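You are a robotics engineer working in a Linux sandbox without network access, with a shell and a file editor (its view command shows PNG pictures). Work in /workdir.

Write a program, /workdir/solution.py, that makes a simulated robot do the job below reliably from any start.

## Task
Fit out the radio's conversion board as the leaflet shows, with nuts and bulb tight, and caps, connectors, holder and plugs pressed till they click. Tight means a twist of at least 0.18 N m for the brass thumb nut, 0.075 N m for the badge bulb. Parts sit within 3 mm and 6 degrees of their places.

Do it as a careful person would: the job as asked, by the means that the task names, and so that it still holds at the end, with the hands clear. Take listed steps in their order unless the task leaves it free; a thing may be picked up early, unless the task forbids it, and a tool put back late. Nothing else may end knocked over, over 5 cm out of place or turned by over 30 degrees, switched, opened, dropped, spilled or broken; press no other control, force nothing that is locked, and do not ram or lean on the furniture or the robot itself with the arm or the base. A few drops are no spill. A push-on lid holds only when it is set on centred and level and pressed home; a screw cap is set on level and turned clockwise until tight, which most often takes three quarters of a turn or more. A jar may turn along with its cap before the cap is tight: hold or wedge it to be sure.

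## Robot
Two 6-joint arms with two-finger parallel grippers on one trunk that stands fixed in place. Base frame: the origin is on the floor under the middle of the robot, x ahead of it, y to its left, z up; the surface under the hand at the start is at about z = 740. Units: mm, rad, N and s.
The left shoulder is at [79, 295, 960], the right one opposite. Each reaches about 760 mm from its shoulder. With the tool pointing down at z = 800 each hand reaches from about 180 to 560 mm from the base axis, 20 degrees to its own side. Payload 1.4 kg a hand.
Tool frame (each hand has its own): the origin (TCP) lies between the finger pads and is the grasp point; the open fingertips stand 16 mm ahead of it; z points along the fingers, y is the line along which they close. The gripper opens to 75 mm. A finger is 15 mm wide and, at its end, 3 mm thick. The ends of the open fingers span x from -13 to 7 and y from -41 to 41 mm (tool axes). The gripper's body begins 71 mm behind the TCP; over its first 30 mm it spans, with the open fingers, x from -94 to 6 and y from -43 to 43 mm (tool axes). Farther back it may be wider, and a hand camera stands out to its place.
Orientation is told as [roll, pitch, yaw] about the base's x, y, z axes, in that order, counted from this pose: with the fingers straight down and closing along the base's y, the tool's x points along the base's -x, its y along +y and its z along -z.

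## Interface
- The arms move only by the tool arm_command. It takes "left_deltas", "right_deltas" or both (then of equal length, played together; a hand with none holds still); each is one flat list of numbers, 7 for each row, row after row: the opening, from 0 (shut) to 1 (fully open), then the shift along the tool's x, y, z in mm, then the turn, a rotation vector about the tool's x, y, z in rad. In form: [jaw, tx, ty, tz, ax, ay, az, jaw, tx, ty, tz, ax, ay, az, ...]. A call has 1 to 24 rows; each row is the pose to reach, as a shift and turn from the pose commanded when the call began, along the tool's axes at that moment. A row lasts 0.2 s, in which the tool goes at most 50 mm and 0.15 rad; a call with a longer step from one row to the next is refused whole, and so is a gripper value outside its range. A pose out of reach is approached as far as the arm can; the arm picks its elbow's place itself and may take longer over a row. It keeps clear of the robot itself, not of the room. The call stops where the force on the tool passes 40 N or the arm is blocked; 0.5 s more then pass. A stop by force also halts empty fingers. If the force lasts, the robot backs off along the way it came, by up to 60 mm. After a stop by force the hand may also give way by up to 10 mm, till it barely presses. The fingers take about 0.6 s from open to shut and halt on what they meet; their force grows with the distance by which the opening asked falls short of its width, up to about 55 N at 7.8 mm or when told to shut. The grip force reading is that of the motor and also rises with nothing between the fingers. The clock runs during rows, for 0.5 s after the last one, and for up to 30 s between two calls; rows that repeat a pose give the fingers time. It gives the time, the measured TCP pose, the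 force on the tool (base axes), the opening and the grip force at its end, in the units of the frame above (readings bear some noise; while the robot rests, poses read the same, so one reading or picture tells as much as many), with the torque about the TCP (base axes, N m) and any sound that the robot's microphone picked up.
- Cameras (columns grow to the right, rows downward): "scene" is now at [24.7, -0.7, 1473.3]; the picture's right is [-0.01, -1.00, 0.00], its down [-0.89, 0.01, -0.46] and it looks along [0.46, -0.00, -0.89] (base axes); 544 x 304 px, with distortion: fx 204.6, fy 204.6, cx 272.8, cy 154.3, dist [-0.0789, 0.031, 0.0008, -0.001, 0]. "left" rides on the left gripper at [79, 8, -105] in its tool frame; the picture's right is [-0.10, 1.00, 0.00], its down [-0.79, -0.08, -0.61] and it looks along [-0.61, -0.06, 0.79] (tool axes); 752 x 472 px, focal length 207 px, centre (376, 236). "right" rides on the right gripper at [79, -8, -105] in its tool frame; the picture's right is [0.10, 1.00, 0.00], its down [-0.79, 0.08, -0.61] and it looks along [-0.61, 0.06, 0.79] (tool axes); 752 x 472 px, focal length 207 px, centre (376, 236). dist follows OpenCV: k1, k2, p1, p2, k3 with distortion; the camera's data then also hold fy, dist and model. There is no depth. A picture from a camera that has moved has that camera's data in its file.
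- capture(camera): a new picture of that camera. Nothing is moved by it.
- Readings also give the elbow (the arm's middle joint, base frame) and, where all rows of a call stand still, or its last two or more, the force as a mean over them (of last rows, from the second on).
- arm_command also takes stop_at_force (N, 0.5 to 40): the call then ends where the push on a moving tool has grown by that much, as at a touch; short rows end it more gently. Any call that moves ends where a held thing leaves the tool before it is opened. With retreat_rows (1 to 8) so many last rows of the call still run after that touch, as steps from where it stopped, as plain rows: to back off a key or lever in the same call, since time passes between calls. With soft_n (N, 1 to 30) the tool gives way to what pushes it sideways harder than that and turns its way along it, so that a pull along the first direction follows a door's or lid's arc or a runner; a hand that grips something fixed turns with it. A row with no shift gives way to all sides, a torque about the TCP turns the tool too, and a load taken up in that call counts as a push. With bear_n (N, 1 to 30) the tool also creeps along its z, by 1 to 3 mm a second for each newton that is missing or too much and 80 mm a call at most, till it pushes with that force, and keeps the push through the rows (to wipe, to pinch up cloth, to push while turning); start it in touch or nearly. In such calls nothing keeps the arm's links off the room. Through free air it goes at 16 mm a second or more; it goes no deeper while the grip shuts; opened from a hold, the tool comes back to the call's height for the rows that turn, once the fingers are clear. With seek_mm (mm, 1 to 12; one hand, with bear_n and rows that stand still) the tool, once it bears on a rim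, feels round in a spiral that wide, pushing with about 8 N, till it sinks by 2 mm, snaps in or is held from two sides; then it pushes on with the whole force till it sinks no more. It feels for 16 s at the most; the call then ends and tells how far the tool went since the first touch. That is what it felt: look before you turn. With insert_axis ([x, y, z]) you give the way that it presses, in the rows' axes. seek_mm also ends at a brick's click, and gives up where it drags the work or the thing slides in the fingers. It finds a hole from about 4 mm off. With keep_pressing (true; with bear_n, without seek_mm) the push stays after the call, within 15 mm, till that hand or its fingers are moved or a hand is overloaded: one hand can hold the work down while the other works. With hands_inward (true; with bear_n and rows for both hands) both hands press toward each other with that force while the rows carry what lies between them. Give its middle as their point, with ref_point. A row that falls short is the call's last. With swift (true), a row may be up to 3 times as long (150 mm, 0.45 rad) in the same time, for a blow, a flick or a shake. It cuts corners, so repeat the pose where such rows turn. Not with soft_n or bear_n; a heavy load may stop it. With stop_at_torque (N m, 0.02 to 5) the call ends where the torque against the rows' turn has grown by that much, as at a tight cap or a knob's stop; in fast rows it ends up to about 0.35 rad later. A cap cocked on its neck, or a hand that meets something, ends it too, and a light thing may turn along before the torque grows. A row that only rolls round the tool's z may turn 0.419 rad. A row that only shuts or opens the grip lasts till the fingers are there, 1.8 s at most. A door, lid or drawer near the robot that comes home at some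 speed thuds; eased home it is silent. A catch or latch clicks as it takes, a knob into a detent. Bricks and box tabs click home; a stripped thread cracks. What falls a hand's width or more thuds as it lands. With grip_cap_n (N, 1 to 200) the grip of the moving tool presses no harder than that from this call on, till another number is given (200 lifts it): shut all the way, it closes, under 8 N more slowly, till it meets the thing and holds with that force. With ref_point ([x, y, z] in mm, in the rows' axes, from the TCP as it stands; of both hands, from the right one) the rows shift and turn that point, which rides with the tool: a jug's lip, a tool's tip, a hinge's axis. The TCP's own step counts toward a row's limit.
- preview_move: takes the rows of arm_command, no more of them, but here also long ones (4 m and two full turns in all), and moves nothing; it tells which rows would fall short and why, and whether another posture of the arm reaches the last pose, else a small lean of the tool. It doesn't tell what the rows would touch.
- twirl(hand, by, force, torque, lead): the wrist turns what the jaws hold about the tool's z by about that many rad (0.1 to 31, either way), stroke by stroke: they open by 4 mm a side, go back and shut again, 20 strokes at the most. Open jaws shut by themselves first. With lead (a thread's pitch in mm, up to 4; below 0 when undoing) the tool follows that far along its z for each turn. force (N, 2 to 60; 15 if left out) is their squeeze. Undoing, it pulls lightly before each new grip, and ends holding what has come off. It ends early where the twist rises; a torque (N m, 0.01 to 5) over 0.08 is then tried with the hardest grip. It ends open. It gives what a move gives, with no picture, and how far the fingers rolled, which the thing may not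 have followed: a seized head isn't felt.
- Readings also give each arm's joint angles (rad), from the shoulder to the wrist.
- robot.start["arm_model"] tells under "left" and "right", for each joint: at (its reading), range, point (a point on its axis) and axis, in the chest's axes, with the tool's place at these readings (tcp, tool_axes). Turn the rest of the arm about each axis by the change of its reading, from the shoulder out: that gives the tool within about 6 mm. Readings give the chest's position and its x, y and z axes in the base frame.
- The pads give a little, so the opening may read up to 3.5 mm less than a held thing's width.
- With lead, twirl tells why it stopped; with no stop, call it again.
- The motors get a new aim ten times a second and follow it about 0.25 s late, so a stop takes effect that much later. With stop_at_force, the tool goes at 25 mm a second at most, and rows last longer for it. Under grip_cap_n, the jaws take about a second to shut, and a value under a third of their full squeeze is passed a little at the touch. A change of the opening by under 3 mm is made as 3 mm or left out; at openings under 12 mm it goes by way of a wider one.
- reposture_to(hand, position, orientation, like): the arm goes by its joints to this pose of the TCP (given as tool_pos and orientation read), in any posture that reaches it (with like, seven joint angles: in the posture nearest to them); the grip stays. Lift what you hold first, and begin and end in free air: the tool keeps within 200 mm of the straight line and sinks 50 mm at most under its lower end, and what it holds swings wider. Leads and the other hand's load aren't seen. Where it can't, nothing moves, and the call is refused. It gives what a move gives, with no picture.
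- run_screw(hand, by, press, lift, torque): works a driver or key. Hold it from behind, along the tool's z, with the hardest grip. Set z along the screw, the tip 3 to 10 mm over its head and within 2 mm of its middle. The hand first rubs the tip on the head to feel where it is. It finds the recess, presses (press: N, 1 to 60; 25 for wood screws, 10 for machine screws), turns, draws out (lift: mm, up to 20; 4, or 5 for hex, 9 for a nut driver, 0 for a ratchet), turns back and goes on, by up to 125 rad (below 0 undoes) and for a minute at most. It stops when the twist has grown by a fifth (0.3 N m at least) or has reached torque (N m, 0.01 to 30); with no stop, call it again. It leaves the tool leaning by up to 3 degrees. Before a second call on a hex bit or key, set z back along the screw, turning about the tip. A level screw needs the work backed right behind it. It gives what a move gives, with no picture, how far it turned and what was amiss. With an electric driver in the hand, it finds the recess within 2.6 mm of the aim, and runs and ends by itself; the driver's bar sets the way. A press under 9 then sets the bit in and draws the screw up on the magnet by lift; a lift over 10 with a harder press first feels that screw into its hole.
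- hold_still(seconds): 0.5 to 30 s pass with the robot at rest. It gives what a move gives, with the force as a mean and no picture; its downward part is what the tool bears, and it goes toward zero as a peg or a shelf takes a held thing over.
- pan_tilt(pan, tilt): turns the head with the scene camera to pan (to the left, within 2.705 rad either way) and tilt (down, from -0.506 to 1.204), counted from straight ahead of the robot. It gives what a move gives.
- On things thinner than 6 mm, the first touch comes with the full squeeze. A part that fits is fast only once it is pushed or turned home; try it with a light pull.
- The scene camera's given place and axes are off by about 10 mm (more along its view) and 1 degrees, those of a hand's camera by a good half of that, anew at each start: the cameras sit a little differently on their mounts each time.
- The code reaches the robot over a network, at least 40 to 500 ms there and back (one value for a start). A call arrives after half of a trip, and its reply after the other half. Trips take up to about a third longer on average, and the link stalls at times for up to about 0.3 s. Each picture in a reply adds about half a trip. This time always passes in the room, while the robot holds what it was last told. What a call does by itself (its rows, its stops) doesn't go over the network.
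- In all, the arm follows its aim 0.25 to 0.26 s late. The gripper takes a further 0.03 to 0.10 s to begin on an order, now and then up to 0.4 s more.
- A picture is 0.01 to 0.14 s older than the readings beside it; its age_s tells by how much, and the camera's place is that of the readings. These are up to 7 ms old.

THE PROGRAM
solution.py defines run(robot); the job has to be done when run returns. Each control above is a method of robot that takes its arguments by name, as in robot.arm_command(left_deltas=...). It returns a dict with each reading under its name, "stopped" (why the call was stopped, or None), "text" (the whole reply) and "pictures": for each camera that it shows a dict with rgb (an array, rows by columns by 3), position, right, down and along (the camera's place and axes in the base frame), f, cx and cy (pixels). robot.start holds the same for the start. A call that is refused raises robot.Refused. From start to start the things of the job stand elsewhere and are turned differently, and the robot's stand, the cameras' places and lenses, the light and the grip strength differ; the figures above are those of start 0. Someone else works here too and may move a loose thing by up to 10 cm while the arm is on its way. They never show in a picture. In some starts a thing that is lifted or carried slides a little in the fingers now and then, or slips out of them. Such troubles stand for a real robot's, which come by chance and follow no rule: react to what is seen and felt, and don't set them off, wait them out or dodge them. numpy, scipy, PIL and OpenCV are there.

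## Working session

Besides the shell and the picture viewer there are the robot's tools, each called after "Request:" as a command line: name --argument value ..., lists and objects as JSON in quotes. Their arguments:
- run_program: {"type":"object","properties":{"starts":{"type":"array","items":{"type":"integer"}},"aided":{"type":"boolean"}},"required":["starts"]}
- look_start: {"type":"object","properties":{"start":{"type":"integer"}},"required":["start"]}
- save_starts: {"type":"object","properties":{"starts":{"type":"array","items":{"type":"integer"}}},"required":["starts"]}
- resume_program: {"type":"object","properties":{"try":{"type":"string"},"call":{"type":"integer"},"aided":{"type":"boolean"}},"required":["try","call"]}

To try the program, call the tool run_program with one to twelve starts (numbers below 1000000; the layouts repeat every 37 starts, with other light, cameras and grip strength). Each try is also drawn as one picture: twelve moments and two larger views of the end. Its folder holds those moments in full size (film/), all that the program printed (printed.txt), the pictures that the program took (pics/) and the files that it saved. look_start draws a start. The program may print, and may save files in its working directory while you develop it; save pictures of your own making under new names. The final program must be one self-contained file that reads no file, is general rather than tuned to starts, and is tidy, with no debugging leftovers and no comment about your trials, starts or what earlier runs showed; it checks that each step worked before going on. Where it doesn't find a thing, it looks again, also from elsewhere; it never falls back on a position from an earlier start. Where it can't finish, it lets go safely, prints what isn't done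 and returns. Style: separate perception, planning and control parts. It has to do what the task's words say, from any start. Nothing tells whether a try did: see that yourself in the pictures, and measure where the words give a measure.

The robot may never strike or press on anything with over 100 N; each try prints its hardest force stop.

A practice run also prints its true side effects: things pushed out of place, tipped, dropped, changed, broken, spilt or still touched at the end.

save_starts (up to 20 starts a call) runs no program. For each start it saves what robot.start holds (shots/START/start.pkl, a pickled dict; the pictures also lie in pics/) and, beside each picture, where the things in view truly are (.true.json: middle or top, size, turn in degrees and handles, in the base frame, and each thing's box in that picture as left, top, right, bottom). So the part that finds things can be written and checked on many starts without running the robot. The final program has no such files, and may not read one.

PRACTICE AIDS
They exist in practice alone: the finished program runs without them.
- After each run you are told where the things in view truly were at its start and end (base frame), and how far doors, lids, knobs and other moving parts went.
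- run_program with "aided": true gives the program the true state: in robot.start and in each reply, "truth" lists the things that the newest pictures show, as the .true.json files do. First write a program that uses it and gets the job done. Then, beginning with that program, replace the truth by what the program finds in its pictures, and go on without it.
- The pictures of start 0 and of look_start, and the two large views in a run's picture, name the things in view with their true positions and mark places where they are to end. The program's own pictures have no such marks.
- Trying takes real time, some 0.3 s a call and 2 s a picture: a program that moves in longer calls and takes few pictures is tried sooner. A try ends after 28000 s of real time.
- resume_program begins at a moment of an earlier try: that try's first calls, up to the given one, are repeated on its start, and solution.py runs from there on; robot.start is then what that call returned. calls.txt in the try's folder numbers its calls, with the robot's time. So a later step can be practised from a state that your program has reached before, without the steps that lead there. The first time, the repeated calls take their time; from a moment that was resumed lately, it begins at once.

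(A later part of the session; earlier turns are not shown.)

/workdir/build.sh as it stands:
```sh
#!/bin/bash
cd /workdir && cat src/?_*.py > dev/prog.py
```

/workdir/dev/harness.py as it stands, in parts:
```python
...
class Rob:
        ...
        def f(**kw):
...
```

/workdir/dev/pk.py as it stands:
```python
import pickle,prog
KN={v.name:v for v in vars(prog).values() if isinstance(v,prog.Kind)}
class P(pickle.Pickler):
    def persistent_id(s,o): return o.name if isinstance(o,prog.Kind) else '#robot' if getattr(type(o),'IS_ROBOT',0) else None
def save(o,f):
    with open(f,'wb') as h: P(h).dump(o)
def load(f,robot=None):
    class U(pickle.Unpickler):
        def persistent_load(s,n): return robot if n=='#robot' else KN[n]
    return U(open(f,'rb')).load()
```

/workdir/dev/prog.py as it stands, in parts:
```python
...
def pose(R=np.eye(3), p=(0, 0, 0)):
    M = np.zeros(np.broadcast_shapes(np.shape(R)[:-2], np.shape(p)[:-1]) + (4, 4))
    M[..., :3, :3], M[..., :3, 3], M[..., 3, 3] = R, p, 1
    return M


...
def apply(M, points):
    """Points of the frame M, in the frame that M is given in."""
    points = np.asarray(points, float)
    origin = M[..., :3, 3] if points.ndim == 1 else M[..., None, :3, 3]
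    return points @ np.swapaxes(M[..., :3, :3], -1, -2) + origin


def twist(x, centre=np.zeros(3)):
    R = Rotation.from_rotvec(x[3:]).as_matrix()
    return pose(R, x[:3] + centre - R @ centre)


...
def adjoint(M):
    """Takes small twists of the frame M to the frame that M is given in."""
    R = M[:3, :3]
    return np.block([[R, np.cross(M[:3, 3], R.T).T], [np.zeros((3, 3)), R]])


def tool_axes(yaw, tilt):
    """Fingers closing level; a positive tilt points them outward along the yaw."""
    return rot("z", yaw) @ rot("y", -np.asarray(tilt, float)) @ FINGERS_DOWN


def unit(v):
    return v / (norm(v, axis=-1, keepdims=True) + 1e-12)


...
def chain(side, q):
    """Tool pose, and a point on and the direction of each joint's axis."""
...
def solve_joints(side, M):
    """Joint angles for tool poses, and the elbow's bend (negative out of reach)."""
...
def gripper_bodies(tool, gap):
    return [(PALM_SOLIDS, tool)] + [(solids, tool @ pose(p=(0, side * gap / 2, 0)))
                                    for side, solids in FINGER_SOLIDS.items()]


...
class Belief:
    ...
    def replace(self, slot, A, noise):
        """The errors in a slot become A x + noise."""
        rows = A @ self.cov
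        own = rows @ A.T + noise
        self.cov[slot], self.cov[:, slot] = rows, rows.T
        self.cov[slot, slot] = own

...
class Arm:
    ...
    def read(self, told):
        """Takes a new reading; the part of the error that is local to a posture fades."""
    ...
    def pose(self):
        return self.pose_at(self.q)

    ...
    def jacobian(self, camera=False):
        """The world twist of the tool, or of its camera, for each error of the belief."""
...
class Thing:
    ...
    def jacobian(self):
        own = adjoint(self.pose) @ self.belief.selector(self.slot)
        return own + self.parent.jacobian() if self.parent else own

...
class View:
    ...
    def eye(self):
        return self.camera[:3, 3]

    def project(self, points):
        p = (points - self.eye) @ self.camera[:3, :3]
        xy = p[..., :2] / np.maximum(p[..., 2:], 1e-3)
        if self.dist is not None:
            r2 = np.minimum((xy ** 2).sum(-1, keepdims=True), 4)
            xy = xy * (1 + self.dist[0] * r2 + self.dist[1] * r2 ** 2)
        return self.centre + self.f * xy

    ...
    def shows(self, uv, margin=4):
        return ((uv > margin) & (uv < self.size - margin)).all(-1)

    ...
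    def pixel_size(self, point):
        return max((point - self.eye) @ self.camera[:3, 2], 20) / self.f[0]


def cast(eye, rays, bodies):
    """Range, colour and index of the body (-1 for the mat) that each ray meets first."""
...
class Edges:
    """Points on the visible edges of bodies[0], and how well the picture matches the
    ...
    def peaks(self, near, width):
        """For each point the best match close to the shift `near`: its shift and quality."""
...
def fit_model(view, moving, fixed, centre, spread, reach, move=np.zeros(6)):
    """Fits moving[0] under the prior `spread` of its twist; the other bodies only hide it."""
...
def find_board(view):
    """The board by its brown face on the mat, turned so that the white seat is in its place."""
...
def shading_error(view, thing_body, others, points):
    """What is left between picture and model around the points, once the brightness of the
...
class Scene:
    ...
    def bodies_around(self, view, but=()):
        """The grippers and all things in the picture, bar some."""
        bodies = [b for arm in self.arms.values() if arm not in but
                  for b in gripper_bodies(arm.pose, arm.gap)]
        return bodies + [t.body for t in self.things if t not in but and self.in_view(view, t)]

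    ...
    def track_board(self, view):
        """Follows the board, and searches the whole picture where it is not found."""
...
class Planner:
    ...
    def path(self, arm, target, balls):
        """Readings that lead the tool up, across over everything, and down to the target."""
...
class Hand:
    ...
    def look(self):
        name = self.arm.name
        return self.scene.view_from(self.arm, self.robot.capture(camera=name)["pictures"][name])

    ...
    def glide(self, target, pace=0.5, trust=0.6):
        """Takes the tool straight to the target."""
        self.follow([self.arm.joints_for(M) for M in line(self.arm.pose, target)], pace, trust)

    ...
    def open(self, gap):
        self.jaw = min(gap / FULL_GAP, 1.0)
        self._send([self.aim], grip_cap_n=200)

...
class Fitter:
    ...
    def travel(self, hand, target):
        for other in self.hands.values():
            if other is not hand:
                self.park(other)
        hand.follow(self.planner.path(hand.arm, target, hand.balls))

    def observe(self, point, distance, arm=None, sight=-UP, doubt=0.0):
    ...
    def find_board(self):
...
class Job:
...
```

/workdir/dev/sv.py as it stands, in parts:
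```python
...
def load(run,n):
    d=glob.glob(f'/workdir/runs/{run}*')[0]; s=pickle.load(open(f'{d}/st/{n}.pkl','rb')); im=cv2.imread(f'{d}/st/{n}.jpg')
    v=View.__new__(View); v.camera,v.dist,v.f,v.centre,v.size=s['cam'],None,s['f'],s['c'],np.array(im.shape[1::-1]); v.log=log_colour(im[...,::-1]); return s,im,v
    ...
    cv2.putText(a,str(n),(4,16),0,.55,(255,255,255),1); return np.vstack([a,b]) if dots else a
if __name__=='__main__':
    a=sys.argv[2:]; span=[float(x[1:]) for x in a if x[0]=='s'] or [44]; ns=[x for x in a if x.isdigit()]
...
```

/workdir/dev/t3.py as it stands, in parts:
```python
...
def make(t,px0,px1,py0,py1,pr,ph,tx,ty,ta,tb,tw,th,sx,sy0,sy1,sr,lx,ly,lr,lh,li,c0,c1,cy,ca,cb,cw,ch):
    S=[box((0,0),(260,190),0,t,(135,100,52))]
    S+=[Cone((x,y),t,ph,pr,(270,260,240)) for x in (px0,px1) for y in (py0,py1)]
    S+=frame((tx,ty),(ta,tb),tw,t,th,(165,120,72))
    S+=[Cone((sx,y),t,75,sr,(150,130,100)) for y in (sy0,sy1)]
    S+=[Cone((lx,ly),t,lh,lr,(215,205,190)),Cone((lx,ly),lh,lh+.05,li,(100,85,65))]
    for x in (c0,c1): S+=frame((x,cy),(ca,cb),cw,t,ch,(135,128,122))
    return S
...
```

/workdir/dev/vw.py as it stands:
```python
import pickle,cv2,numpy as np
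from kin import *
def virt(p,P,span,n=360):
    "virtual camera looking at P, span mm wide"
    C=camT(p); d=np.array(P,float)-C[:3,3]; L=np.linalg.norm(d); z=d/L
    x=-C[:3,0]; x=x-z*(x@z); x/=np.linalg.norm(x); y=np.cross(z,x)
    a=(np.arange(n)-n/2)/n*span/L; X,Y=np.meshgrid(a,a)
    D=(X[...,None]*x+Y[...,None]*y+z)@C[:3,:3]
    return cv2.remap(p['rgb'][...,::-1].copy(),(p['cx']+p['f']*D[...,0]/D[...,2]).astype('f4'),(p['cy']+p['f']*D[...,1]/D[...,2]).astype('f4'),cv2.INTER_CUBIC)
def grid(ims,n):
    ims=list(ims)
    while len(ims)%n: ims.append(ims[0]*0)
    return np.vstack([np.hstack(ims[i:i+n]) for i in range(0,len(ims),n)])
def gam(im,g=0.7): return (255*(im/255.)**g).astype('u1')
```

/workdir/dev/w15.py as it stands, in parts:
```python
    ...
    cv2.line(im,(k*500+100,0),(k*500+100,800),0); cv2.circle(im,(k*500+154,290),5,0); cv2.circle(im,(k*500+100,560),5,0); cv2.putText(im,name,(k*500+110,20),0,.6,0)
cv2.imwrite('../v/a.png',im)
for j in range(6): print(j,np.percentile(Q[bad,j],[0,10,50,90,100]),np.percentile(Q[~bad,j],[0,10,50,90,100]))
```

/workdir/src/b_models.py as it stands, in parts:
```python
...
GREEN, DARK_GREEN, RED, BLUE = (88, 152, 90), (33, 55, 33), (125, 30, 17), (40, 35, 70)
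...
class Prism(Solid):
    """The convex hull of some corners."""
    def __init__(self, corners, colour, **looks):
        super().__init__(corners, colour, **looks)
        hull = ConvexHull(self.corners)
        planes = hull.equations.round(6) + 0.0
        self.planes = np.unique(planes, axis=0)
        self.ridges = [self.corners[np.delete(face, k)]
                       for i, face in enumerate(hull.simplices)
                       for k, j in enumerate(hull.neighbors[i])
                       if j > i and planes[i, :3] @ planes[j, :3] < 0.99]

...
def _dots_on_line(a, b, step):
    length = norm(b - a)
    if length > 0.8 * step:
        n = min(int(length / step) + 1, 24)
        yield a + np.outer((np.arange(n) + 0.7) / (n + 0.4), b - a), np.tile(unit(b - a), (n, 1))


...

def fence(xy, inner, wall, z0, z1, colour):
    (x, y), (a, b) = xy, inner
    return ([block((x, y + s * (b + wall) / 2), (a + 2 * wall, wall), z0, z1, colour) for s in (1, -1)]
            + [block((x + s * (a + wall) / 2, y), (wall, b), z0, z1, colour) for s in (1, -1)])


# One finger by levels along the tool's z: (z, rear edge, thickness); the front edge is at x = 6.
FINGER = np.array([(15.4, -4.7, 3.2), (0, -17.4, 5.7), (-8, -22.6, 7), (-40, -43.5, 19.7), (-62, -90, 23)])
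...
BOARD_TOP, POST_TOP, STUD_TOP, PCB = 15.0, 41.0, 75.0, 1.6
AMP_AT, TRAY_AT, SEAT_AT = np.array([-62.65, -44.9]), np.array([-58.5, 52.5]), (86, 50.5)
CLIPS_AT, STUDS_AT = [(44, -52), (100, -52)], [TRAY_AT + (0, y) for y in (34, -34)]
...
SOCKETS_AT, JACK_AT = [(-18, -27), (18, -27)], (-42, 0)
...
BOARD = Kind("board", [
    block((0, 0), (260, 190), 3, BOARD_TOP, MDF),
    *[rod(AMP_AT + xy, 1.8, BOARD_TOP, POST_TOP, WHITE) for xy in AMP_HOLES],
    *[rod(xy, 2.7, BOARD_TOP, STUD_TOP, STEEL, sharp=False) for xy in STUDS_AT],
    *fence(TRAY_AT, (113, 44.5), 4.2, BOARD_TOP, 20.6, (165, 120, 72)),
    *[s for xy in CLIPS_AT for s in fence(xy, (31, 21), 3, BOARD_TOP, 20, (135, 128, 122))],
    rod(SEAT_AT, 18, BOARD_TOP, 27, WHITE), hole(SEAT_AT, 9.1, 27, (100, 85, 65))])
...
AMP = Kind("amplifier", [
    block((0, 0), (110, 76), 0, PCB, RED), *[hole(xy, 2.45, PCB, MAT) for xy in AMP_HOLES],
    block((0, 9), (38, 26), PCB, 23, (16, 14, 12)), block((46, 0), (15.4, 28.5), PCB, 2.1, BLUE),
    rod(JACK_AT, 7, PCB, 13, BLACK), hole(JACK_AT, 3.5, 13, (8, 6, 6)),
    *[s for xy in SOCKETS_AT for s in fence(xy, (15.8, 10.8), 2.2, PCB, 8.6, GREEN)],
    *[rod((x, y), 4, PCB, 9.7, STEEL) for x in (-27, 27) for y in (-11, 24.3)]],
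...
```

View /workdir/v/a.png

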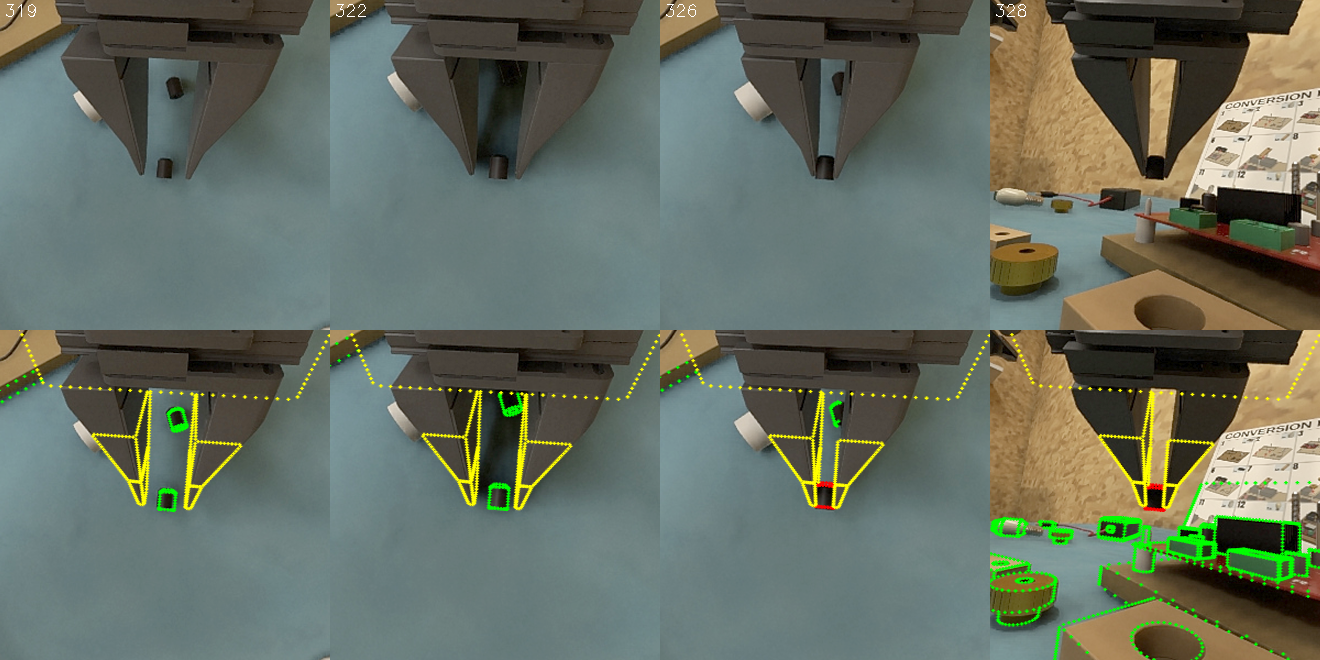

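```bash
cd /workdir && cat > solution.py <<'EOF'
import sys; sys.path.insert(0,'/workdir/dev')
from harness import *
def run(robot):
    rob=Rob(robot); job=Job(rob); f=job.fitter; sc=job.scene; rng=np.random.default_rng(0); out=[]
    f.find_board(); arm=sc.arms['left']; hand=f.hands[arm]
    for k in range(3): sc.track_board(f.observe(sc.board.middle,250,arm,unit(np.array([.3,.5*(-1)**k,-1]))))
    for yaw,tilt,d in ((-.4,0,(-30,20)),(1.2,0,(-30,-20)),(0,.7,(-60,0))):
        T=pose(tool_axes(yaw,tilt),sc.board.pose[:3,3]+(*d,120)); f.travel(hand,T); sc.track_board(hand.look())
        for i in range(26):
            x=rng.normal(size=6)*[1,1,1,.004,.004,.004]*(1 if i%6<4 else 5)
            hand.glide(T@twist(x),trust=0); v=hand.look()
            mid=sc.board.middle; fit=fit_model(v,[sc.board.body],sc.bodies_around(v,[sc.board]),mid,np.diag([9,9,9,1e-3,1e-3,1e-3]),6)
            out.append(dict(q=arm.q.copy(),cmd=solve_joints(1,hand.aim)[0],move=fit.move,H=fit.H,share=fit.share,mid=mid,J=arm.jacobian()[:,arm.slot][:,:6],F=hand.force,M=hand.moment,cam=v.camera))
            arm.errors[arm.LOCAL]=0
    pickle.dump(out,open('data.pkl','wb'))
EOF
cat > dev/p4.py <<'EOF'
import pickle,sys
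from prog import *
import matplotlib; matplotlib.use('Agg'); import matplotlib.pyplot as plt
np.set_printoptions(precision=2,suppress=True,linewidth=170)
fig,ax=plt.subplots(6,6,figsize=(14,11))
for r,run in enumerate(sys.argv[1:]):
  out=pickle.load(open(f'../runs/{run}/data.pkl','rb'))
  for g in range(3):
    d=out[26*g+1:26*g+26]; dq=np.array([-np.linalg.solve(adjoint(pose(p=-x['mid']))@x['J'],x['move']) for x in d]); dq-=np.median(dq,0); q=np.array([x['q'] for x in out[26*g:26*g+26]]); step=np.diff(q,axis=0)
    print(run,g,'std mrad',dq.std(0)*1e3,'share',np.mean([x['share'] for x in d]).round(2))
    for j in range(6): a=ax[3*r+g,j]; a.plot(np.clip(step[:,j]*1e3,-15,15),dq[:,j]*1e3,'.'); a.set_ylim(-8,8); a.grid()
plt.tight_layout(); plt.savefig('../v/a.png',dpi=70)
EOF
python -c "import matplotlib; print(matplotlib.__version__)"
```

```text
Traceback (most recent call last):
  File "<string>", line 1, in <module>
    import matplotlib; print(matplotlib.__version__)
    ^^^^^^^^^^^^^^^^^
ModuleNotFoundError: No module named 'matplotlib'
```

Request:
run_program --starts '[0,1]'

```text
start 0: the program ran to its end; ended at 136 s after 172 calls; force stops 0; side effects: none; picture: runs/016_start0/film.png
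truly, at the start (base frame, mm): conversion board middle [476.0, 76.0, 778.0], turned -93.0 degrees; red amplifier module middle [549.0, -167.0, 751.0], turned 16.0 degrees; white spacer middle [516.0, -88.0, 747.0], turned 147.0 degrees; white spacer middle [610.0, 142.0, 747.0], turned 158.0 degrees; white spacer middle [439.0, -207.0, 747.0], turned -79.0 degrees; black power supply middle [541.0, 311.0, 756.0], turned 31.0 degrees; wooden clamp bar middle [300.0, 186.0, 746.0], turned -160.0 degrees; black post cap middle [442.0, -302.0, 746.0], turned -131.0 degrees; black post cap middle [299.0, -71.0, 746.0], turned 76.0 degrees; black post cap middle [486.0, -254.0, 746.0], turned -111.0 degrees; black post cap middle [341.0, -92.0, 746.0], turned -155.0 degrees; green terminal block middle [288.0, -139.0, 746.0], turned 174.0 degrees; green terminal block middle [610.0, -39.0, 746.0], turned -128.0 degrees; brass thumb nut middle [308.0, 108.0, 747.0], turned 12.0 degrees; brass thumb nut middle [414.0, 281.0, 747.0], turned -105.0 degrees; green lever connector middle [386.0, 399.0, 747.0], turned 0.0 degrees
truly, at the end (base frame, mm): conversion board middle [476.0, 76.0, 778.0], turned -93.0 degrees; red amplifier module middle [549.0, -167.0, 751.0], turned 16.0 degrees; white spacer middle [516.0, -88.0, 747.0], turned 147.0 degrees; white spacer middle [591.0, -93.0, 747.0], turned -108.0 degrees; white spacer middle [610.0, 142.0, 747.0], turned 158.0 degrees; white spacer middle [439.0, -207.0, 747.0], turned -79.0 degrees; black power supply middle [541.0, 311.0, 756.0], turned 31.0 degrees; wooden clamp bar middle [300.0, 186.0, 746.0], turned -160.0 degrees; black post cap middle [442.0, -302.0, 746.0], turned -131.0 degrees; black post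 cap middle [486.0, -254.0, 746.0], turned -111.0 degrees; black post cap middle [341.0, -92.0, 746.0], turned -155.0 degrees; green terminal block middle [288.0, -139.0, 746.0], turned 174.0 degrees; green terminal block middle [610.0, -39.0, 746.0], turned -128.0 degrees; brass thumb nut middle [308.0, 108.0, 747.0], turned 12.0 degrees; brass thumb nut middle [414.0, 281.0, 747.0], turned -105.0 degrees; green lever connector middle [386.0, 399.0, 747.0], turned 0.0 degrees

start 1: the program crashed; ended at 22 s after 11 calls; force stops 0; side effects: none; picture: runs/016_start1/film.png
truly, at the start (base frame, mm): conversion board middle [569.0, 34.0, 778.0], turned -89.0 degrees; red amplifier module middle [636.0, -179.0, 751.0], turned -80.0 degrees; white spacer middle [394.0, -225.0, 747.0], turned -48.0 degrees; white spacer middle [646.0, -331.0, 747.0], turned -163.0 degrees; white spacer middle [448.0, -179.0, 747.0], turned -62.0 degrees; white spacer middle [485.0, -363.0, 747.0], turned 74.0 degrees; black power supply middle [568.0, 251.0, 756.0], turned 132.0 degrees; wooden clamp bar middle [441.0, 408.0, 746.0], turned -151.0 degrees; black post cap middle [514.0, -170.0, 746.0], turned -27.0 degrees; black post cap middle [523.0, -237.0, 746.0], turned 89.0 degrees; black post cap middle [524.0, -291.0, 746.0], turned 164.0 degrees; green terminal block middle [605.0, -368.0, 746.0], turned -16.0 degrees; green terminal block middle [467.0, -241.0, 746.0], turned 80.0 degrees; brass thumb nut middle [722.0, 373.0, 747.0], turned -151.0 degrees; brass thumb nut middle [392.0, 202.0, 747.0], turned 50.0 degrees; green lever connector middle [434.0, 113.0, 747.0], turned -170.0 degrees
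truly, at the end (base frame, mm): conversion board middle [569.0, 34.0, 778.0], turned -89.0 degrees; red amplifier module middle [636.0, -179.0, 751.0], turned -80.0 degrees; white spacer middle [394.0, -225.0, 747.0], turned -48.0 degrees; white spacer middle [646.0, -331.0, 747.0], turned -163.0 degrees; white spacer middle [448.0, -179.0, 747.0], turned -62.0 degrees; white spacer middle [485.0, -363.0, 747.0], turned 74.0 degrees; black power supply middle [568.0, 251.0, 756.0], turned 132.0 degrees; wooden clamp bar middle [441.0, 408.0, 746.0], turned -151.0 degrees; black post cap middle [514.0, -170.0, 746.0], turned -27.0 degrees; black post cap middle [523.0, -237.0, 746.0], turned 89.0 degrees; black post cap middle [524.0, -291.0, 746.0], turned 164.0 degrees; black post cap middle [718.0, -229.0, 746.0], turned 106.0 degrees; green terminal block middle [605.0, -368.0, 746.0], turned -16.0 degrees; green terminal block middle [467.0, -241.0, 746.0], turned 80.0 degrees; brass thumb nut middle [722.0, 373.0, 747.0], turned -151.0 degrees; brass thumb nut middle [392.0, 202.0, 747.0], turned 50.0 degrees
Traceback (most recent call last):
  File "solution.py", line 8, in run
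    T=pose(tool_axes(yaw,tilt),sc.board.pose[:3,3]+(*d,120)); f.travel(hand,T); sc.track_board(hand.look())
                                                              ~~~~~~~~^^^^^^^^
  File "/workdir/dev/prog.py", line 1632, in travel
    hand.follow(self.planner.path(hand.arm, target, hand.balls))
                ~~~~~~~~~~~~~~~~~^^^^^^^^^^^^^^^^^^^^^^^^^^^^^^
  File "/workdir/dev/prog.py", line 1497, in path
    raise Trouble("no free path")
prog.Trouble: no free path
```

```bash
cd /workdir/dev && cat > p4.py <<'EOF'
import pickle,sys
from prog import *
np.set_printoptions(precision=2,suppress=True,linewidth=170)
out=pickle.load(open(f'../runs/016_start0/data.pkl','rb'))
for g in range(3):
    d=out[26*g:26*g+26]; dq=np.array([-np.linalg.solve(adjoint(pose(p=-x['mid']))@x['J'],x['move']) for x in d]); dq-=np.median(dq,0); q=np.array([x['q'] for x in d])
    print(g,'std mrad',dq.std(0)*1e3,'share',np.mean([x['share'] for x in d]).round(2))
    for j in range(6):
        best=[]
        for b in (.5,1,1.5,2,3,4,6):
            s=0; S=[]
            for st in np.diff(q[:,j]*1e3): s=np.clip(s-st,-b,b); S.append(s)
            S=np.array(S)[2:]; y=dq[3:,j]*1e3; A=np.c_[S,S*0+1]; c=np.linalg.lstsq(A,y,rcond=None)[0]; best.append(((y-A@c).std().round(2),b,c[0].round(2)))
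        print('  j',j+1,'res,b,gain',[float(x) for x in min(best)],'lagcorr',np.corrcoef(np.array([x['cmd']-x['q'] for x in d])[:,j],dq[:,j])[0,1].round(2))
    if g==0: print(np.c_[np.diff(q[:,0])*1e3,dq[1:,0]*1e3].T.round(1))
EOF
python p4.py
```

```text
0 std mrad [1.98 2.06 3.03 2.35 1.   0.66] share 0.86
  j 1 res,b,gain [0.46, 2.0, 1.14] lagcorr -0.25
  j 2 res,b,gain [1.65, 2.0, 0.67] lagcorr -0.43
  j 3 res,b,gain [3.0, 6.0, 0.11] lagcorr -0.1
  j 4 res,b,gain [2.14, 1.5, 0.72] lagcorr -0.18
  j 5 res,b,gain [0.58, 1.0, 0.93] lagcorr -0.65
  j 6 res,b,gain [0.54, 0.5, 0.92] lagcorr -0.21
[[  0.1   2.2  -5.5   7.   -5.1  -1.2  -0.4   0.7  -0.7  15.1 -12.3   3.8  -6.6  -1.1   0.   16.2   6.9 -20.6  -0.1  -3.7   3.  -17.2   2.2  15.7  -0.9]
 [ -0.1  -2.    0.5  -3.9   1.    1.4   0.4  -0.    0.6  -4.    0.2  -3.4  -0.1   0.7   0.7  -3.6  -3.7   0.8   0.    1.6  -2.2   1.2  -1.2  -4.7  -3.3]]
1 std mrad [2.09 1.57 2.65 2.06 1.16 0.69] share 0.82
  j 1 res,b,gain [0.75, 2.0, 1.12] lagcorr -0.09
  j 2 res,b,gain [1.57, 0.5, 0.38] lagcorr -0.04
  j 3 res,b,gain [2.66, 6.0, -0.14] lagcorr -0.03
  j 4 res,b,gain [2.11, 0.5, -0.8] lagcorr 0.09
  j 5 res,b,gain [0.56, 1.5, 0.79] lagcorr -0.79
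  j 6 res,b,gain [0.58, 0.5, 0.55] lagcorr -0.07
2 std mrad [2.02 1.05 1.88 2.07 0.76 0.91] share 0.75
  j 1 res,b,gain [1.01, 2.0, 1.02] lagcorr -0.21
  j 2 res,b,gain [0.69, 1.5, 0.59] lagcorr -0.36
  j 3 res,b,gain [1.41, 6.0, 0.26] lagcorr 0.31
  j 4 res,b,gain [1.85, 2.0, 0.64] lagcorr 0.05
  j 5 res,b,gain [0.64, 6.0, 0.06] lagcorr -0.47
  j 6 res,b,gain [0.74, 0.5, 1.12] lagcorr -0.51
```

```bash
cd /workdir/dev && cat > p5.py <<'EOF'
import pickle,sys
from prog import *
np.set_printoptions(precision=2,suppress=True,linewidth=170)
out=pickle.load(open(f'../runs/016_start0/data.pkl','rb'))
for g in range(3):
    d=out[26*g+1:26*g+26]; dq=np.array([-np.linalg.solve(adjoint(pose(p=-x['mid']))@x['J'],x['move']) for x in d])*1e3; dq-=dq.mean(0); q=np.array([x['q'] for x in d])
    tau=[];JT=[]
    for x in d:
        tool,P,X=chain(1,x['q']); tau.append(np.cross(X,tool[:3,3]-P)@x['F']/1e3+X@x['M']); JT.append(np.cross(X,tool[:3,3]-P).T/1e3)
    tau=np.array(tau); tau-=tau.mean(0); JT=np.array(JT)
    k=(tau*dq).sum(0)/(tau**2).sum(0); print(g,'tau std',tau.std(0),'k mrad/Nm',k,'std',dq.std(0),'res',(dq-k*tau).std(0))
    e=np.einsum('nij,nj->ni',JT,dq); F=np.array([x['F'] for x in d]); F-=F.mean(0); print('   tcp err std',e.std(0),'after',np.einsum('nij,nj->ni',JT,dq-k*tau).std(0),'F std',F.std(0),'corr',[np.corrcoef(e[:,i],F[:,i])[0,1].round(2) for i in range(3)])
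    if g==0: print(np.c_[dq[:,1:4],tau[:,1:4],(q-q.mean(0))[:,1:4]*1e3][:14])
EOF
python p5.py
```

```text
0 tau std [0.27 0.92 1.9  1.66 0.11 0.06] k mrad/Nm [ 2.84 -1.33  0.52 -0.63  0.17  4.74] std [2.   1.99 2.96 2.3  1.01 0.68] res [1.84 1.57 2.79 2.04 1.01 0.62]
   tcp err std [0.43 0.7  0.36] after [0.41 0.63 0.28] F std [6.42 3.18 0.78] corr [np.float64(-0.15), np.float64(-0.12), np.float64(-0.35)]
[[  0.93  -1.09   0.51   0.95   1.4    0.97 -10.62  17.64  -8.86]
 [ -0.37  -1.36   1.29   0.69   1.81   1.7    7.97 -27.89  12.32]
 [  0.7    0.38   0.76  -0.93  -2.27  -2.07  -5.05  14.52  -6.07]
 [  2.83  -3.47   2.86  -0.82  -2.17  -2.   -33.43  50.7  -19.59]
 [ -2.06   1.33  -1.08   1.06   1.86   1.52  26.87 -51.69  23.76]
 [  0.95   0.39   0.11  -1.28  -2.13  -1.66  -4.83  17.08 -15.4 ]
 [  0.45  -2.04   0.44   0.86   1.7    1.38  -3.84   7.44   0.82]
 [  0.57   2.    -1.05  -0.82  -1.8   -1.56 -13.23  26.92 -13.6 ]
 [ -4.64   7.38  -4.7    1.2    2.34   1.94  -8.82   7.58  -7.86]
 [  0.07  -1.93   1.95  -0.2    0.73   1.01  17.7   -4.31 -10.67]
 [ -2.49   5.67  -4.52  -0.68  -0.93  -0.57 -41.32  92.88 -43.68]
 [ -2.61   3.19  -2.37   0.09  -0.07  -0.18  -9.43  21.89 -17.51]
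 [  1.46  -1.07   1.04  -0.99  -2.02  -1.7  -10.93  20.69 -12.66]
 [ -0.82   1.14  -1.6    1.28   2.61   2.21 -10.02  15.51 -13.08]]
1 tau std [0.36 0.57 1.48 1.23 0.09 0.23] k mrad/Nm [ 0.96 -0.09 -0.52  0.27  0.65 -0.92] std [2.03 1.53 2.66 2.07 1.16 0.67] res [2.   1.53 2.55 2.05 1.15 0.64]
   tcp err std [0.52 0.75 0.3 ] after [0.45 0.76 0.22] F std [4.76 2.26 0.63] corr [np.float64(-0.59), np.float64(0.42), np.float64(0.28)]
2 tau std [0.33 0.42 1.01 0.63 0.14 0.09] k mrad/Nm [ 2.57 -0.54  0.88 -1.46  1.3  -2.33] std [2.   1.05 1.91 2.11 0.7  0.92] res [1.81 1.03 1.69 1.9  0.67 0.89]
   tcp err std [0.43 0.69 0.22] after [0.37 0.63 0.31] F std [2.28 2.12 1.05] corr [np.float64(0.11), np.float64(0.2), np.float64(0.47)]
```

```bash
cd /workdir
cd dev && cat > sd.py <<'EOF'
"""sd.py RUN KIND n n ..: refit KIND(+things on it) and draw good/bad dots"""
from sv import *
def refit(run,n,name,off=np.zeros(6),reach=6):
    s,im,v=load(run,n); T=[(pk.KN[k],M,h) for k,M,h in s['things']]; c=[t for t in T if t[0].name.startswith(name)]
    t=min(c,key=lambda t:norm(t[1][:3,3]-s['tool'][:3,3])); mid=apply(t[1],t[0].middle)
    fam=[t]+[u for u in T if u is not t and not u[2] and name=='board' and u[1][2,3]>752 and abs(apply(inv(t[1]),u[1][:3,3])[:2]/(130,95)).max()<1]
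    oth=[(u[0].solids,u[1]) for u in T if not any(u is x for x in fam)]+gripper_bodies(s['tool'],s['gap']); mov=[(u[0].solids,twist(off,mid)@u[1]) for u in fam]
    f=fit_model(v,mov,oth,mid,np.diag([4,4,4,1e-4,1e-4,1e-4]),reach)
    return f,im,v,f and Edges(v,[(a,twist(f.move,mid)@M) for a,M in mov]+oth,2.5)
if __name__=='__main__':
    ims=[]
    for n in sys.argv[3:]:
        f,im,v,e=refit(sys.argv[1],n,sys.argv[2]); y,q=e.peaks(np.zeros(e.count),.75); lo=np.maximum(e.uv.min(0)-12,0); hi=np.minimum(e.uv.max(0)+12,v.size); z=min(660/(hi-lo)[0],430/(hi-lo)[1]); c=(lo+hi)/2
        A=np.array([[-z,0,330+z*(c[0]-.5)],[0,-z,215+z*(c[1]-.5)]]); b=gam(cv2.warpAffine(im,A,(660,430),flags=cv2.INTER_CUBIC),.75)
        for p,yy,qq in zip((e.uv-.5)@A[:,:2].T+A[:,2],y,q): cv2.circle(b,tuple(np.round(p*16).astype(int).tolist()),22,(0,255,0) if qq>.35 and abs(yy)<.9 else (255,0,255) if qq>.35 else (0,0,255),-1,cv2.LINE_AA,4)
        cv2.putText(b,f'{n} {f.share:.2f}',(4,16),0,.55,(255,255,255),1); ims.append(b)
    cv2.imwrite('../v/a.png',grid(ims,2))
EOF
grep -B1 "track board" ../runs/015_start0/log.txt | grep -A1 capture | grep -v "^--" | paste - - | awk '{print $1,$8,$10}' | tail -22 | tr '\n' ';'; python sd.py 015 board 328 251 190 312
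```

```text
200 True 0.58,;202 False 0.24,;211 False 0.36,;220 True 0.67,;230 True 0.56,;236 True 0.57,;251 False 0.44,;254 False 0.54,;256 False 0.1,;258 True 0.75,;260 True 0.57,;263 True 0.52,;272 None ;283 True 0.63,;285 None ;294 True 0.68,;297 True 0.62,;312 True 0.6,;315 True 0.71,;317 True 0.79,;319 False 0.19,;328 False 0.49,;
```

View /workdir/v/a.png

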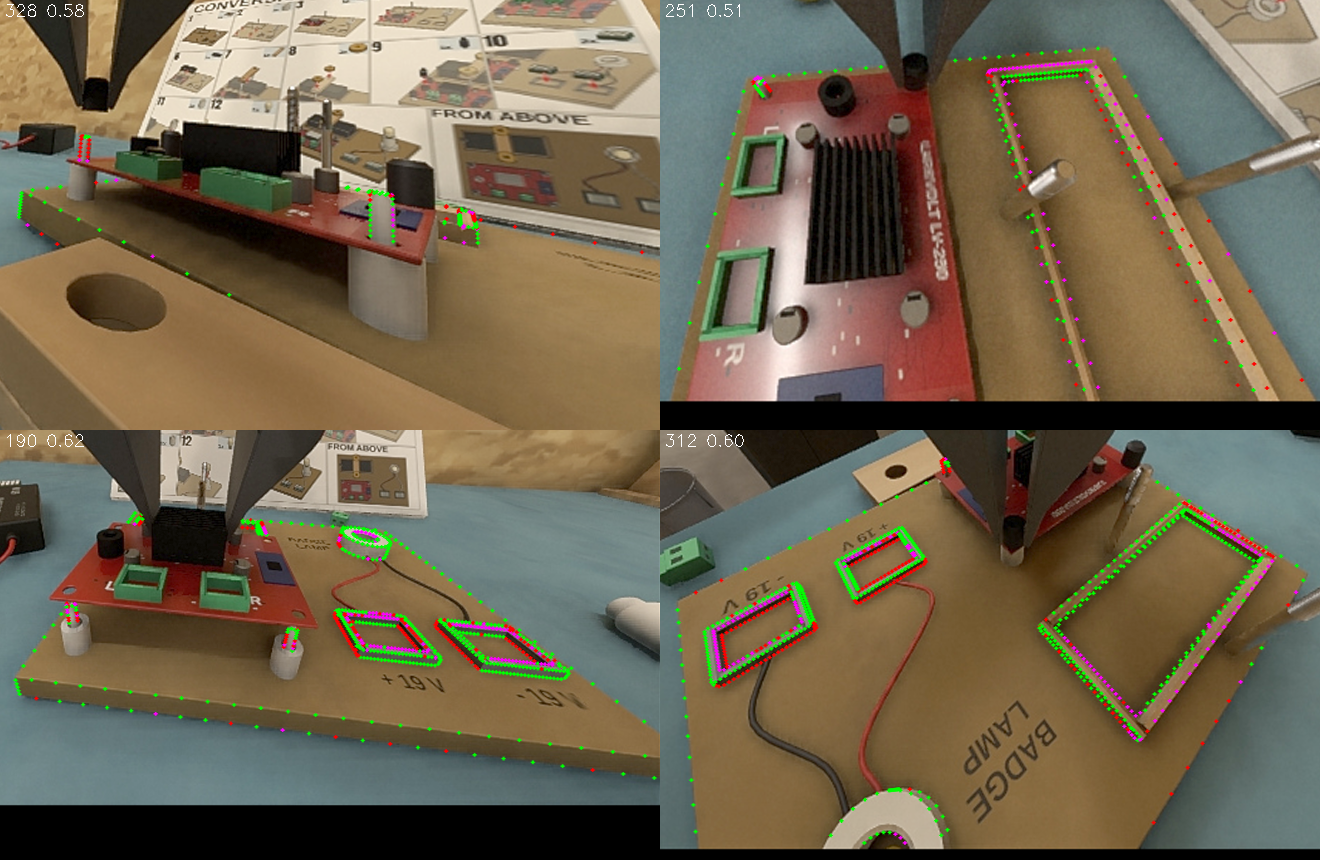

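```bash
cd /workdir/dev && cat > sz.py <<'EOF'
from sv import *
def zoom(run,n,local,span,size=330,kind='board'):
    s,im,v=load(run,n); M=[M for k,M,h in s['things'] if k.startswith(kind)][0]; P=apply(M,local); c=v.project(P); z=size/(2*span/v.pixel_size(P))
    A=np.array([[-z,0,size/2+z*(c[0]-.5)],[0,-z,size/2+z*(c[1]-.5)]]); return gam(cv2.warpAffine(im,A,(size,size),flags=cv2.INTER_CUBIC),.7)
if __name__=='__main__':
    ims=[zoom('015',312,(-115,52,18),36),zoom('015',312,(0,52,18),36),zoom('015',251,(-115,52,18),36),zoom('015',254,(-60,52,18),70),zoom('015',312,(44,-52,18),26),zoom('015',312,(100,-52,18),26),zoom('015',190,(44,-52,18),26),zoom('015',312,(86,50,22),26)]
    cv2.imwrite('../v/a.png',grid(ims,4))
EOF
python sz.py; sed -n 1,60p dims.py | cut -c1-220
```

```text
from vis import *
from vw import *
def moved(e,s0,s1):
    L=e.L.copy()
    for k,(a,b) in enumerate(zip(s0,s1)):
        m=e.I==k
        if not m.any(): continue
        if isinstance(a,Box): L[m]=b.lo+(L[m]-a.lo)/(a.hi-a.lo)*(b.hi-b.lo)
        else:
            f=(L[m,2]-a.z0)/(a.z1-a.z0); u=L[m]-a.xy; u[:,2]=0; u/=np.linalg.norm(u,axis=1,keepdims=True)
            L[m]=b.xy+u*(b.r0+f*(b.r1-b.r0))[:,None]; L[m,2]=b.z0+f*(b.z1-b.z0)
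    return L-e.L
def refine(make,par,fixed,views,M,sig,iters=(3,3,2,2,2),others=(),free=None):
    "views: each has own camera freedom sig; free: shared pose sigma of the body"
    names=[k for k in par if k not in fixed]; n=len(names)
    for reach in iters:
        s0=make(**par); S=[make(**{**par,k:par[k]+.01}) for k in names]; E=[]
        for v in views:
            e=Edges(v,[(s0,M),*others],0,reach)
            if e.n<8: continue
            Jc=e.jac(v.C[:3,3]); Jp=np.array([(Jc[:,:3]*(moved(e,s0,s)@M[:3,:3].T)).sum(1)*100 for s in S]).T
            E.append([v,e,-Jc,np.c_[Jp,e.jac(M[:3,3])],np.zeros(6)])
        p=np.zeros(n+6); W=np.diag(1/np.array(sig)**2)
        for width in np.geomspace(reach/2,.4,5):
            H=np.diag(np.r_[np.ones(n),1/np.array(free if free is not None else [1e-6]*6)**2]); g=np.zeros(n+6); keep=[]; res=[]
            for it in E:
                v,e,Jc,Jp,x=it; at=Jc@x+Jp@p; y,q=e.peaks(at,width*1.5); w=q/(1+((y-at)/width)**2)**2/.5**2
                x0=untwist(v.C@inv(v.C0),v.C[:3,3]) if hasattr(v,'C0') else np.zeros(6)
                A=inv(Jc.T@(Jc*w[:,None])+W); Bm=Jc.T@(Jp*w[:,None]); b=Jc.T@(w*y)-W@x0
                H+=Jp.T@(Jp*w[:,None])-Bm.T@A@Bm; g+=Jp.T@(w*y)-Bm.T@A@b; keep.append((A,Bm,b)); res.append(np.where(q>.4,y-at,9))
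            p=np.linalg.solve(H,g)
            for it,(A,Bm,b) in zip(E,keep): it[4]=A@(b-Bm@p)
        for v,e,Jc,Jp,x in E: v.C=twist(x,v.C[:3,3])@v.C
        for k,d in zip(names,p): par[k]+=d
        M=twist(p[n:],M[:3,3])@M
        r=np.concatenate(res)
    print('good',(abs(r)<.8).mean().round(2),'rms',r[abs(r)<.8].std().round(2),', '.join(f'{k}={par[k]:.2f}({s:.2f})' for k,s in zip(names,np.sqrt(np.diag(inv(H))))))
    return M
```

View /workdir/v/a.png

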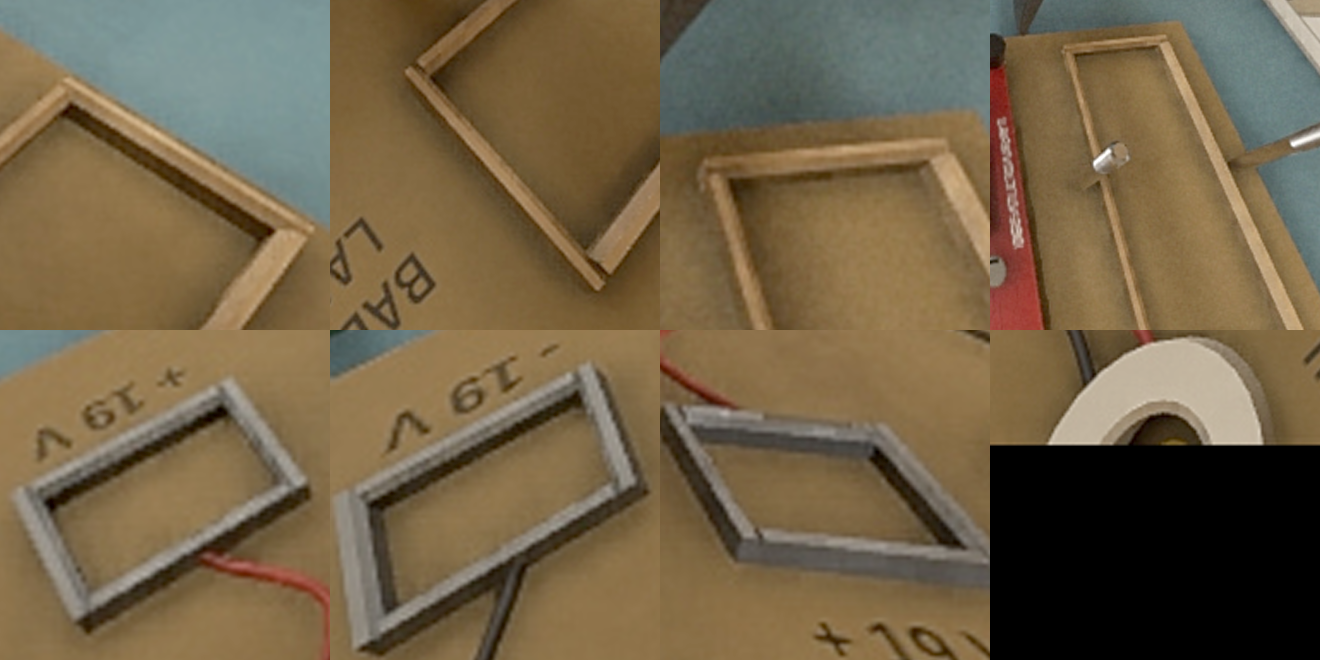

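```bash
cd /workdir && python - <<'EOF'
s=open('src/b_models.py').read()
old=s[s.index("def fence("):s.index("# One finger by levels")]
new='''def fence(xy, inner, wall, z0, z1, colour, bevel=0.0, **looks):
    """Four walls round a pocket, with a bevel that leads into it."""
    section = [(0, z0), (0, z1 - bevel), (bevel, z1), (wall, z1), (wall, z0)]
    return [Prism([(xy[0] + i * (inner[0] / 2 + out), xy[1] + j * (inner[1] / 2 + out), z)
                   for out, z in section for i, j in ends], colour, **looks)
            for ends in (((1, 1), (1, -1)), ((-1, 1), (-1, -1)), ((1, 1), (-1, 1)), ((1, -1), (-1, -1)))]


'''
s=s.replace(old,new).replace("n = min(int(length / step) + 1, 24)","n = min(int(length / step) + 1, 40)")
open('src/b_models.py','w').write(s)
EOF
./build.sh; cd dev; cat > p6.py <<'EOF'
from sd import *
from scipy.optimize import minimize
import os
def views(name,runs):
    out=[]
    for run in runs:
        for f in sorted(glob.glob(f'/workdir/runs/{run}*/st/*.pkl')):
            n=os.path.basename(f)[:-4]; s,im,v=load(run,n); T=[(pk.KN[k],M) for k,M,h in s['things'] if k.startswith(name)]
            if not T or norm(T[0][1][:3,3]-v.eye)>230 or not v.shows(v.project(T[0][1][:3,3])): continue
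            try: fit,im,v,e=refit(run,n,name)
            except Exception as ex: continue
            if fit and fit.share>.5: out.append((v,twist(fit.move,apply(T[0][1],T[0][0].middle))@T[0][1],[(pk.KN[k].solids,M) for k,M,h in s['things'] if not k.startswith(name)]+gripper_bodies(s['tool'],s['gap'])))
    return out
def tune(V,make,base,x0,scale,at,nmax=8):
    def vis(t):
        v,M,o=t; P=apply(M,np.vstack([s.corners for s in make(x0)]))[::3]; d=P-v.eye
        return v.shows(v.project(P)).all() and (cast(v.eye,unit(d),o)[0]>norm(d,axis=1)).mean()>.9
    V=sorted([t for t in V if vis(t)],key=lambda t:t[0].pixel_size(apply(t[1],at)))[:2*nmax:2]; pts=np.vstack([s.corners for s in make(x0)])
    def f(u):
        try: S=make(x0+u*scale)
        except Exception: return 1
        return np.mean([shading_error(v,(S,M),[(base,M)],apply(M,pts)) for v,M,o in V])
    r=minimize(f,np.zeros(len(x0)),method='Nelder-Mead',options=dict(maxfev=260,initial_simplex=np.vstack([np.zeros(len(x0)),np.eye(len(x0))])))
    print(len(V),round(f(0*x0),5),round(r.fun,5),(x0+r.x*scale).round(2))
if __name__=='__main__':
    V=views('board',['015','011']); print(len(V)); slab_=BOARD.solids[:1]
    tune(V,lambda p:fence(TRAY_AT,p[:2],p[2],15,p[3],(165,120,72),p[4],shade=p[5]),slab_,np.array([113,45,3.5,20.6,1.5,.5]),np.array([1,1,.6,.6,.5,.15]),(*TRAY_AT,18))
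    tune(V,lambda p:fence(CLIPS_AT[0],p[:2],p[2],15,p[3],(135,128,122),p[4],shade=p[5]),slab_,np.array([31,21,3,20,1,.6]),np.array([1,1,.6,.6,.5,.15]),(*CLIPS_AT[0],18))
    V=views('ampl',['015']); print(len(V))
    tune(V,lambda p:fence(SOCKETS_AT[0],p[:2],p[2],1.6,p[3],GREEN,p[4],shade=p[5]),AMP.solids[:1],np.array([15.8,10.8,2.2,8.6,1,.5]),np.array([1,1,.6,.6,.5,.15]),(*SOCKETS_AT[0],5))
EOF
OMP_NUM_THREADS=1 OPENBLAS_NUM_THREADS=1 timeout 560 python p6.py
```

```text
43
8 0.02346 0.02189 [112.8   44.73   4.15  22.13   2.02   0.49]
8 0.01423 0.01394 [30.9  20.73  3.05 20.22  1.19  0.59]
20
7 0.04653 0.04474 [15.55 10.6   2.28  8.86  0.96  0.59]
```

```bash
cd /workdir && python - <<'EOF'
s=open('src/b_models.py').read()
s=s.replace("fence(TRAY_AT, (113, 44.5), 4.2, BOARD_TOP, 20.6, (165, 120, 72))","fence(TRAY_AT, (112.8, 44.7), 4.1, BOARD_TOP, 22, (165, 120, 72), 2, shade=0.5)")
s=s.replace("fence(xy, (31, 21), 3, BOARD_TOP, 20, (135, 128, 122))","fence(xy, (30.9, 20.8), 3, BOARD_TOP, 20.2, (135, 128, 122), 1.2, shade=0.6)")
s=s.replace("fence(xy, (15.8, 10.8), 2.2, PCB, 8.6, GREEN)","fence(xy, (15.6, 10.6), 2.25, PCB, 8.8, GREEN, 1, shade=0.6)")
s=s.replace("def fence(xy, inner, wall, z0, z1, colour, bevel=0.0, **looks):","def fence(xy, inner, wall, z0, z1, colour, bevel, **looks):")
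s=s.replace("if j > i and planes[i, :3] @ planes[j, :3] < 0.99]","if j > i and planes[i, :3] @ planes[j, :3] < 0.99]")
open('src/b_models.py','w').write(s)
EOF
./build.sh; cd dev; cat > p7.py <<'EOF'
from sd import *
import os,time
def shares(e):
    y,q=e.peaks(np.zeros(e.count),.75); g=(q>.35)&(abs(y)<.9); N=e.normal
    from scipy.linalg import eigh
    return g.mean(),eigh(N[g].T@N[g],N.T@N+1e-6*np.eye(2))[0][0]
rng=np.random.default_rng(0); T=[];W=[]
for f in sorted(glob.glob('/workdir/runs/015*/st/*.pkl'),key=lambda f:int(os.path.basename(f)[:-4])):
    n=os.path.basename(f)[:-4]; s,im,v=load('015',n); B=[M for k,M,h in s['things'] if k=='board'][0]
    if norm(B[:2,3]-s['tool'][:2,3])>170 or int(n)<30: continue
    t=time.time(); fit,im,v,e=refit('015',n,'board'); t=time.time()-t
    if not fit: continue
    w=[]
    for ax in (0,1):
        f2,_,_,e2=refit('015',n,'board',np.r_[B[:3,ax]*rng.choice([-1,1])*rng.uniform(8,40),0,0,0],5)
        if f2 and e2.count: w+=shares(e2)
    print(n,e.count,f'{t:.1f}s',np.round(shares(e),2),np.round(w,2),end=' | ')
EOF
OMP_NUM_THREADS=1 OPENBLAS_NUM_THREADS=1 python p7.py
```

```text
33 997 0.2s [0.74 0.68] [0.39 0.04 0.17 0.16] | 36 694 0.1s [0.65 0.56] [0.24 0.04 0.12 0.1 ] | 42 1001 0.1s [0.74 0.7 ] [0.3  0.06 0.16 0.12] | 45 779 0.1s [0.71 0.69] [0.27 0.06 0.27 0.11] | 50 791 0.1s [0.71 0.67] [0.44 0.14 0.12 0.01] | 57 785 0.1s [0.74 0.69] [0.32 0.05 0.18 0.06] | 63 786 0.1s [0.74 0.69] [0.37 0.09 0.25 0.05] | 78 1228 0.1s [0.84 0.81] [0.3  0.15 0.19 0.13] | 84 1227 0.1s [0.85 0.82] [0.33 0.1  0.13 0.08] | 94 1329 0.1s [0.85 0.83] [0.28 0.07 0.14 0.03] | 106 745 0.1s [0.77 0.68] [0.36 0.07 0.77 0.68] | 112 696 0.1s [0.75 0.66] [0.36 0.07 0.23 0.12] | 122 688 0.1s [0.75 0.68] [0.22 0.05 0.12 0.08] | 127 414 0.0s [0.79 0.7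 ] [0.09 0.04 0.23 0.18] | 138 963 0.1s [0.88 0.88] [0.26 0.05 0.25 0.18] | 144 938 0.1s [0.84 0.83] [0.27 0.03 0.25 0.16] | 150 954 0.1s [0.86 0.84] [0.22 0.13 0.1  0.04] | 155 959 0.1s [0.75 0.68] [0.2  0.16 0.27 0.08] | 162 961 0.1s [0.85 0.84] [0.31 0.04 0.17 0.13] | 168 968 0.1s [0.74 0.67] [0.23 0.05 0.24 0.06] | 184 783 0.1s [0.86 0.78] [0.25 0.03 0.23 0.12] | 190 910 0.1s [0.87 0.8 ] [0.23 0.06 0.21 0.2 ] | 198 1224 0.1s [0.85 0.8 ] [0.2  0.04 0.2  0.14] | 230 579 0.1s [0.72 0.65] [0.44 0.1  0.18 0.14] | 236 525 0.1s [0.72 0.66] [0.27 0.05 0.17 0.05] | 249 482 0.1s [0.41 0.28] [0.13 0.04 0.19 0.11] | 251 488 0.1s [0.77 0.71] [0.44 0.09 0.12 0.04] | 254 631 0.1s [0.55 0.5 ] [0.3  0.05 0.14 0.08] | 256 750 0.1s [0.14 0.13] [0.17 0.12 0.17 0.14] | 258 1009 0.1s [0.87 0.84] [0.36 0.02 0.14 0.06] | 263 989 0.1s [0.8  0.75] [0.16 0.07 0.8  0.75] | 266 906 0.1s [0.72 0.63] [0.27 0.23 0.24 0.14] | 270 990 0.1s [0.78 0.7 ] [0.27 0.2  0.15 0.09] | 294 1217 0.1s [0.89 0.86] [0.29 0.04 0.24 0.06] | 297 1241 0.1s [0.86 0.84] [0.27 0.14 0.22 0.06] | 310 1274 0.2s [0.57 0.5 ] [0.2  0.08 0.04 0.02] | 312 1284 0.1s [0.86 0.83] [0.25 0.1  0.22 0.18] | 315 1196 0.1s [0.91 0.89] [0.25 0.05 0.26 0.06] | 328 231 0.1s [0.65 0.61] [0.08 0.02 0.11 0.09] | 
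```

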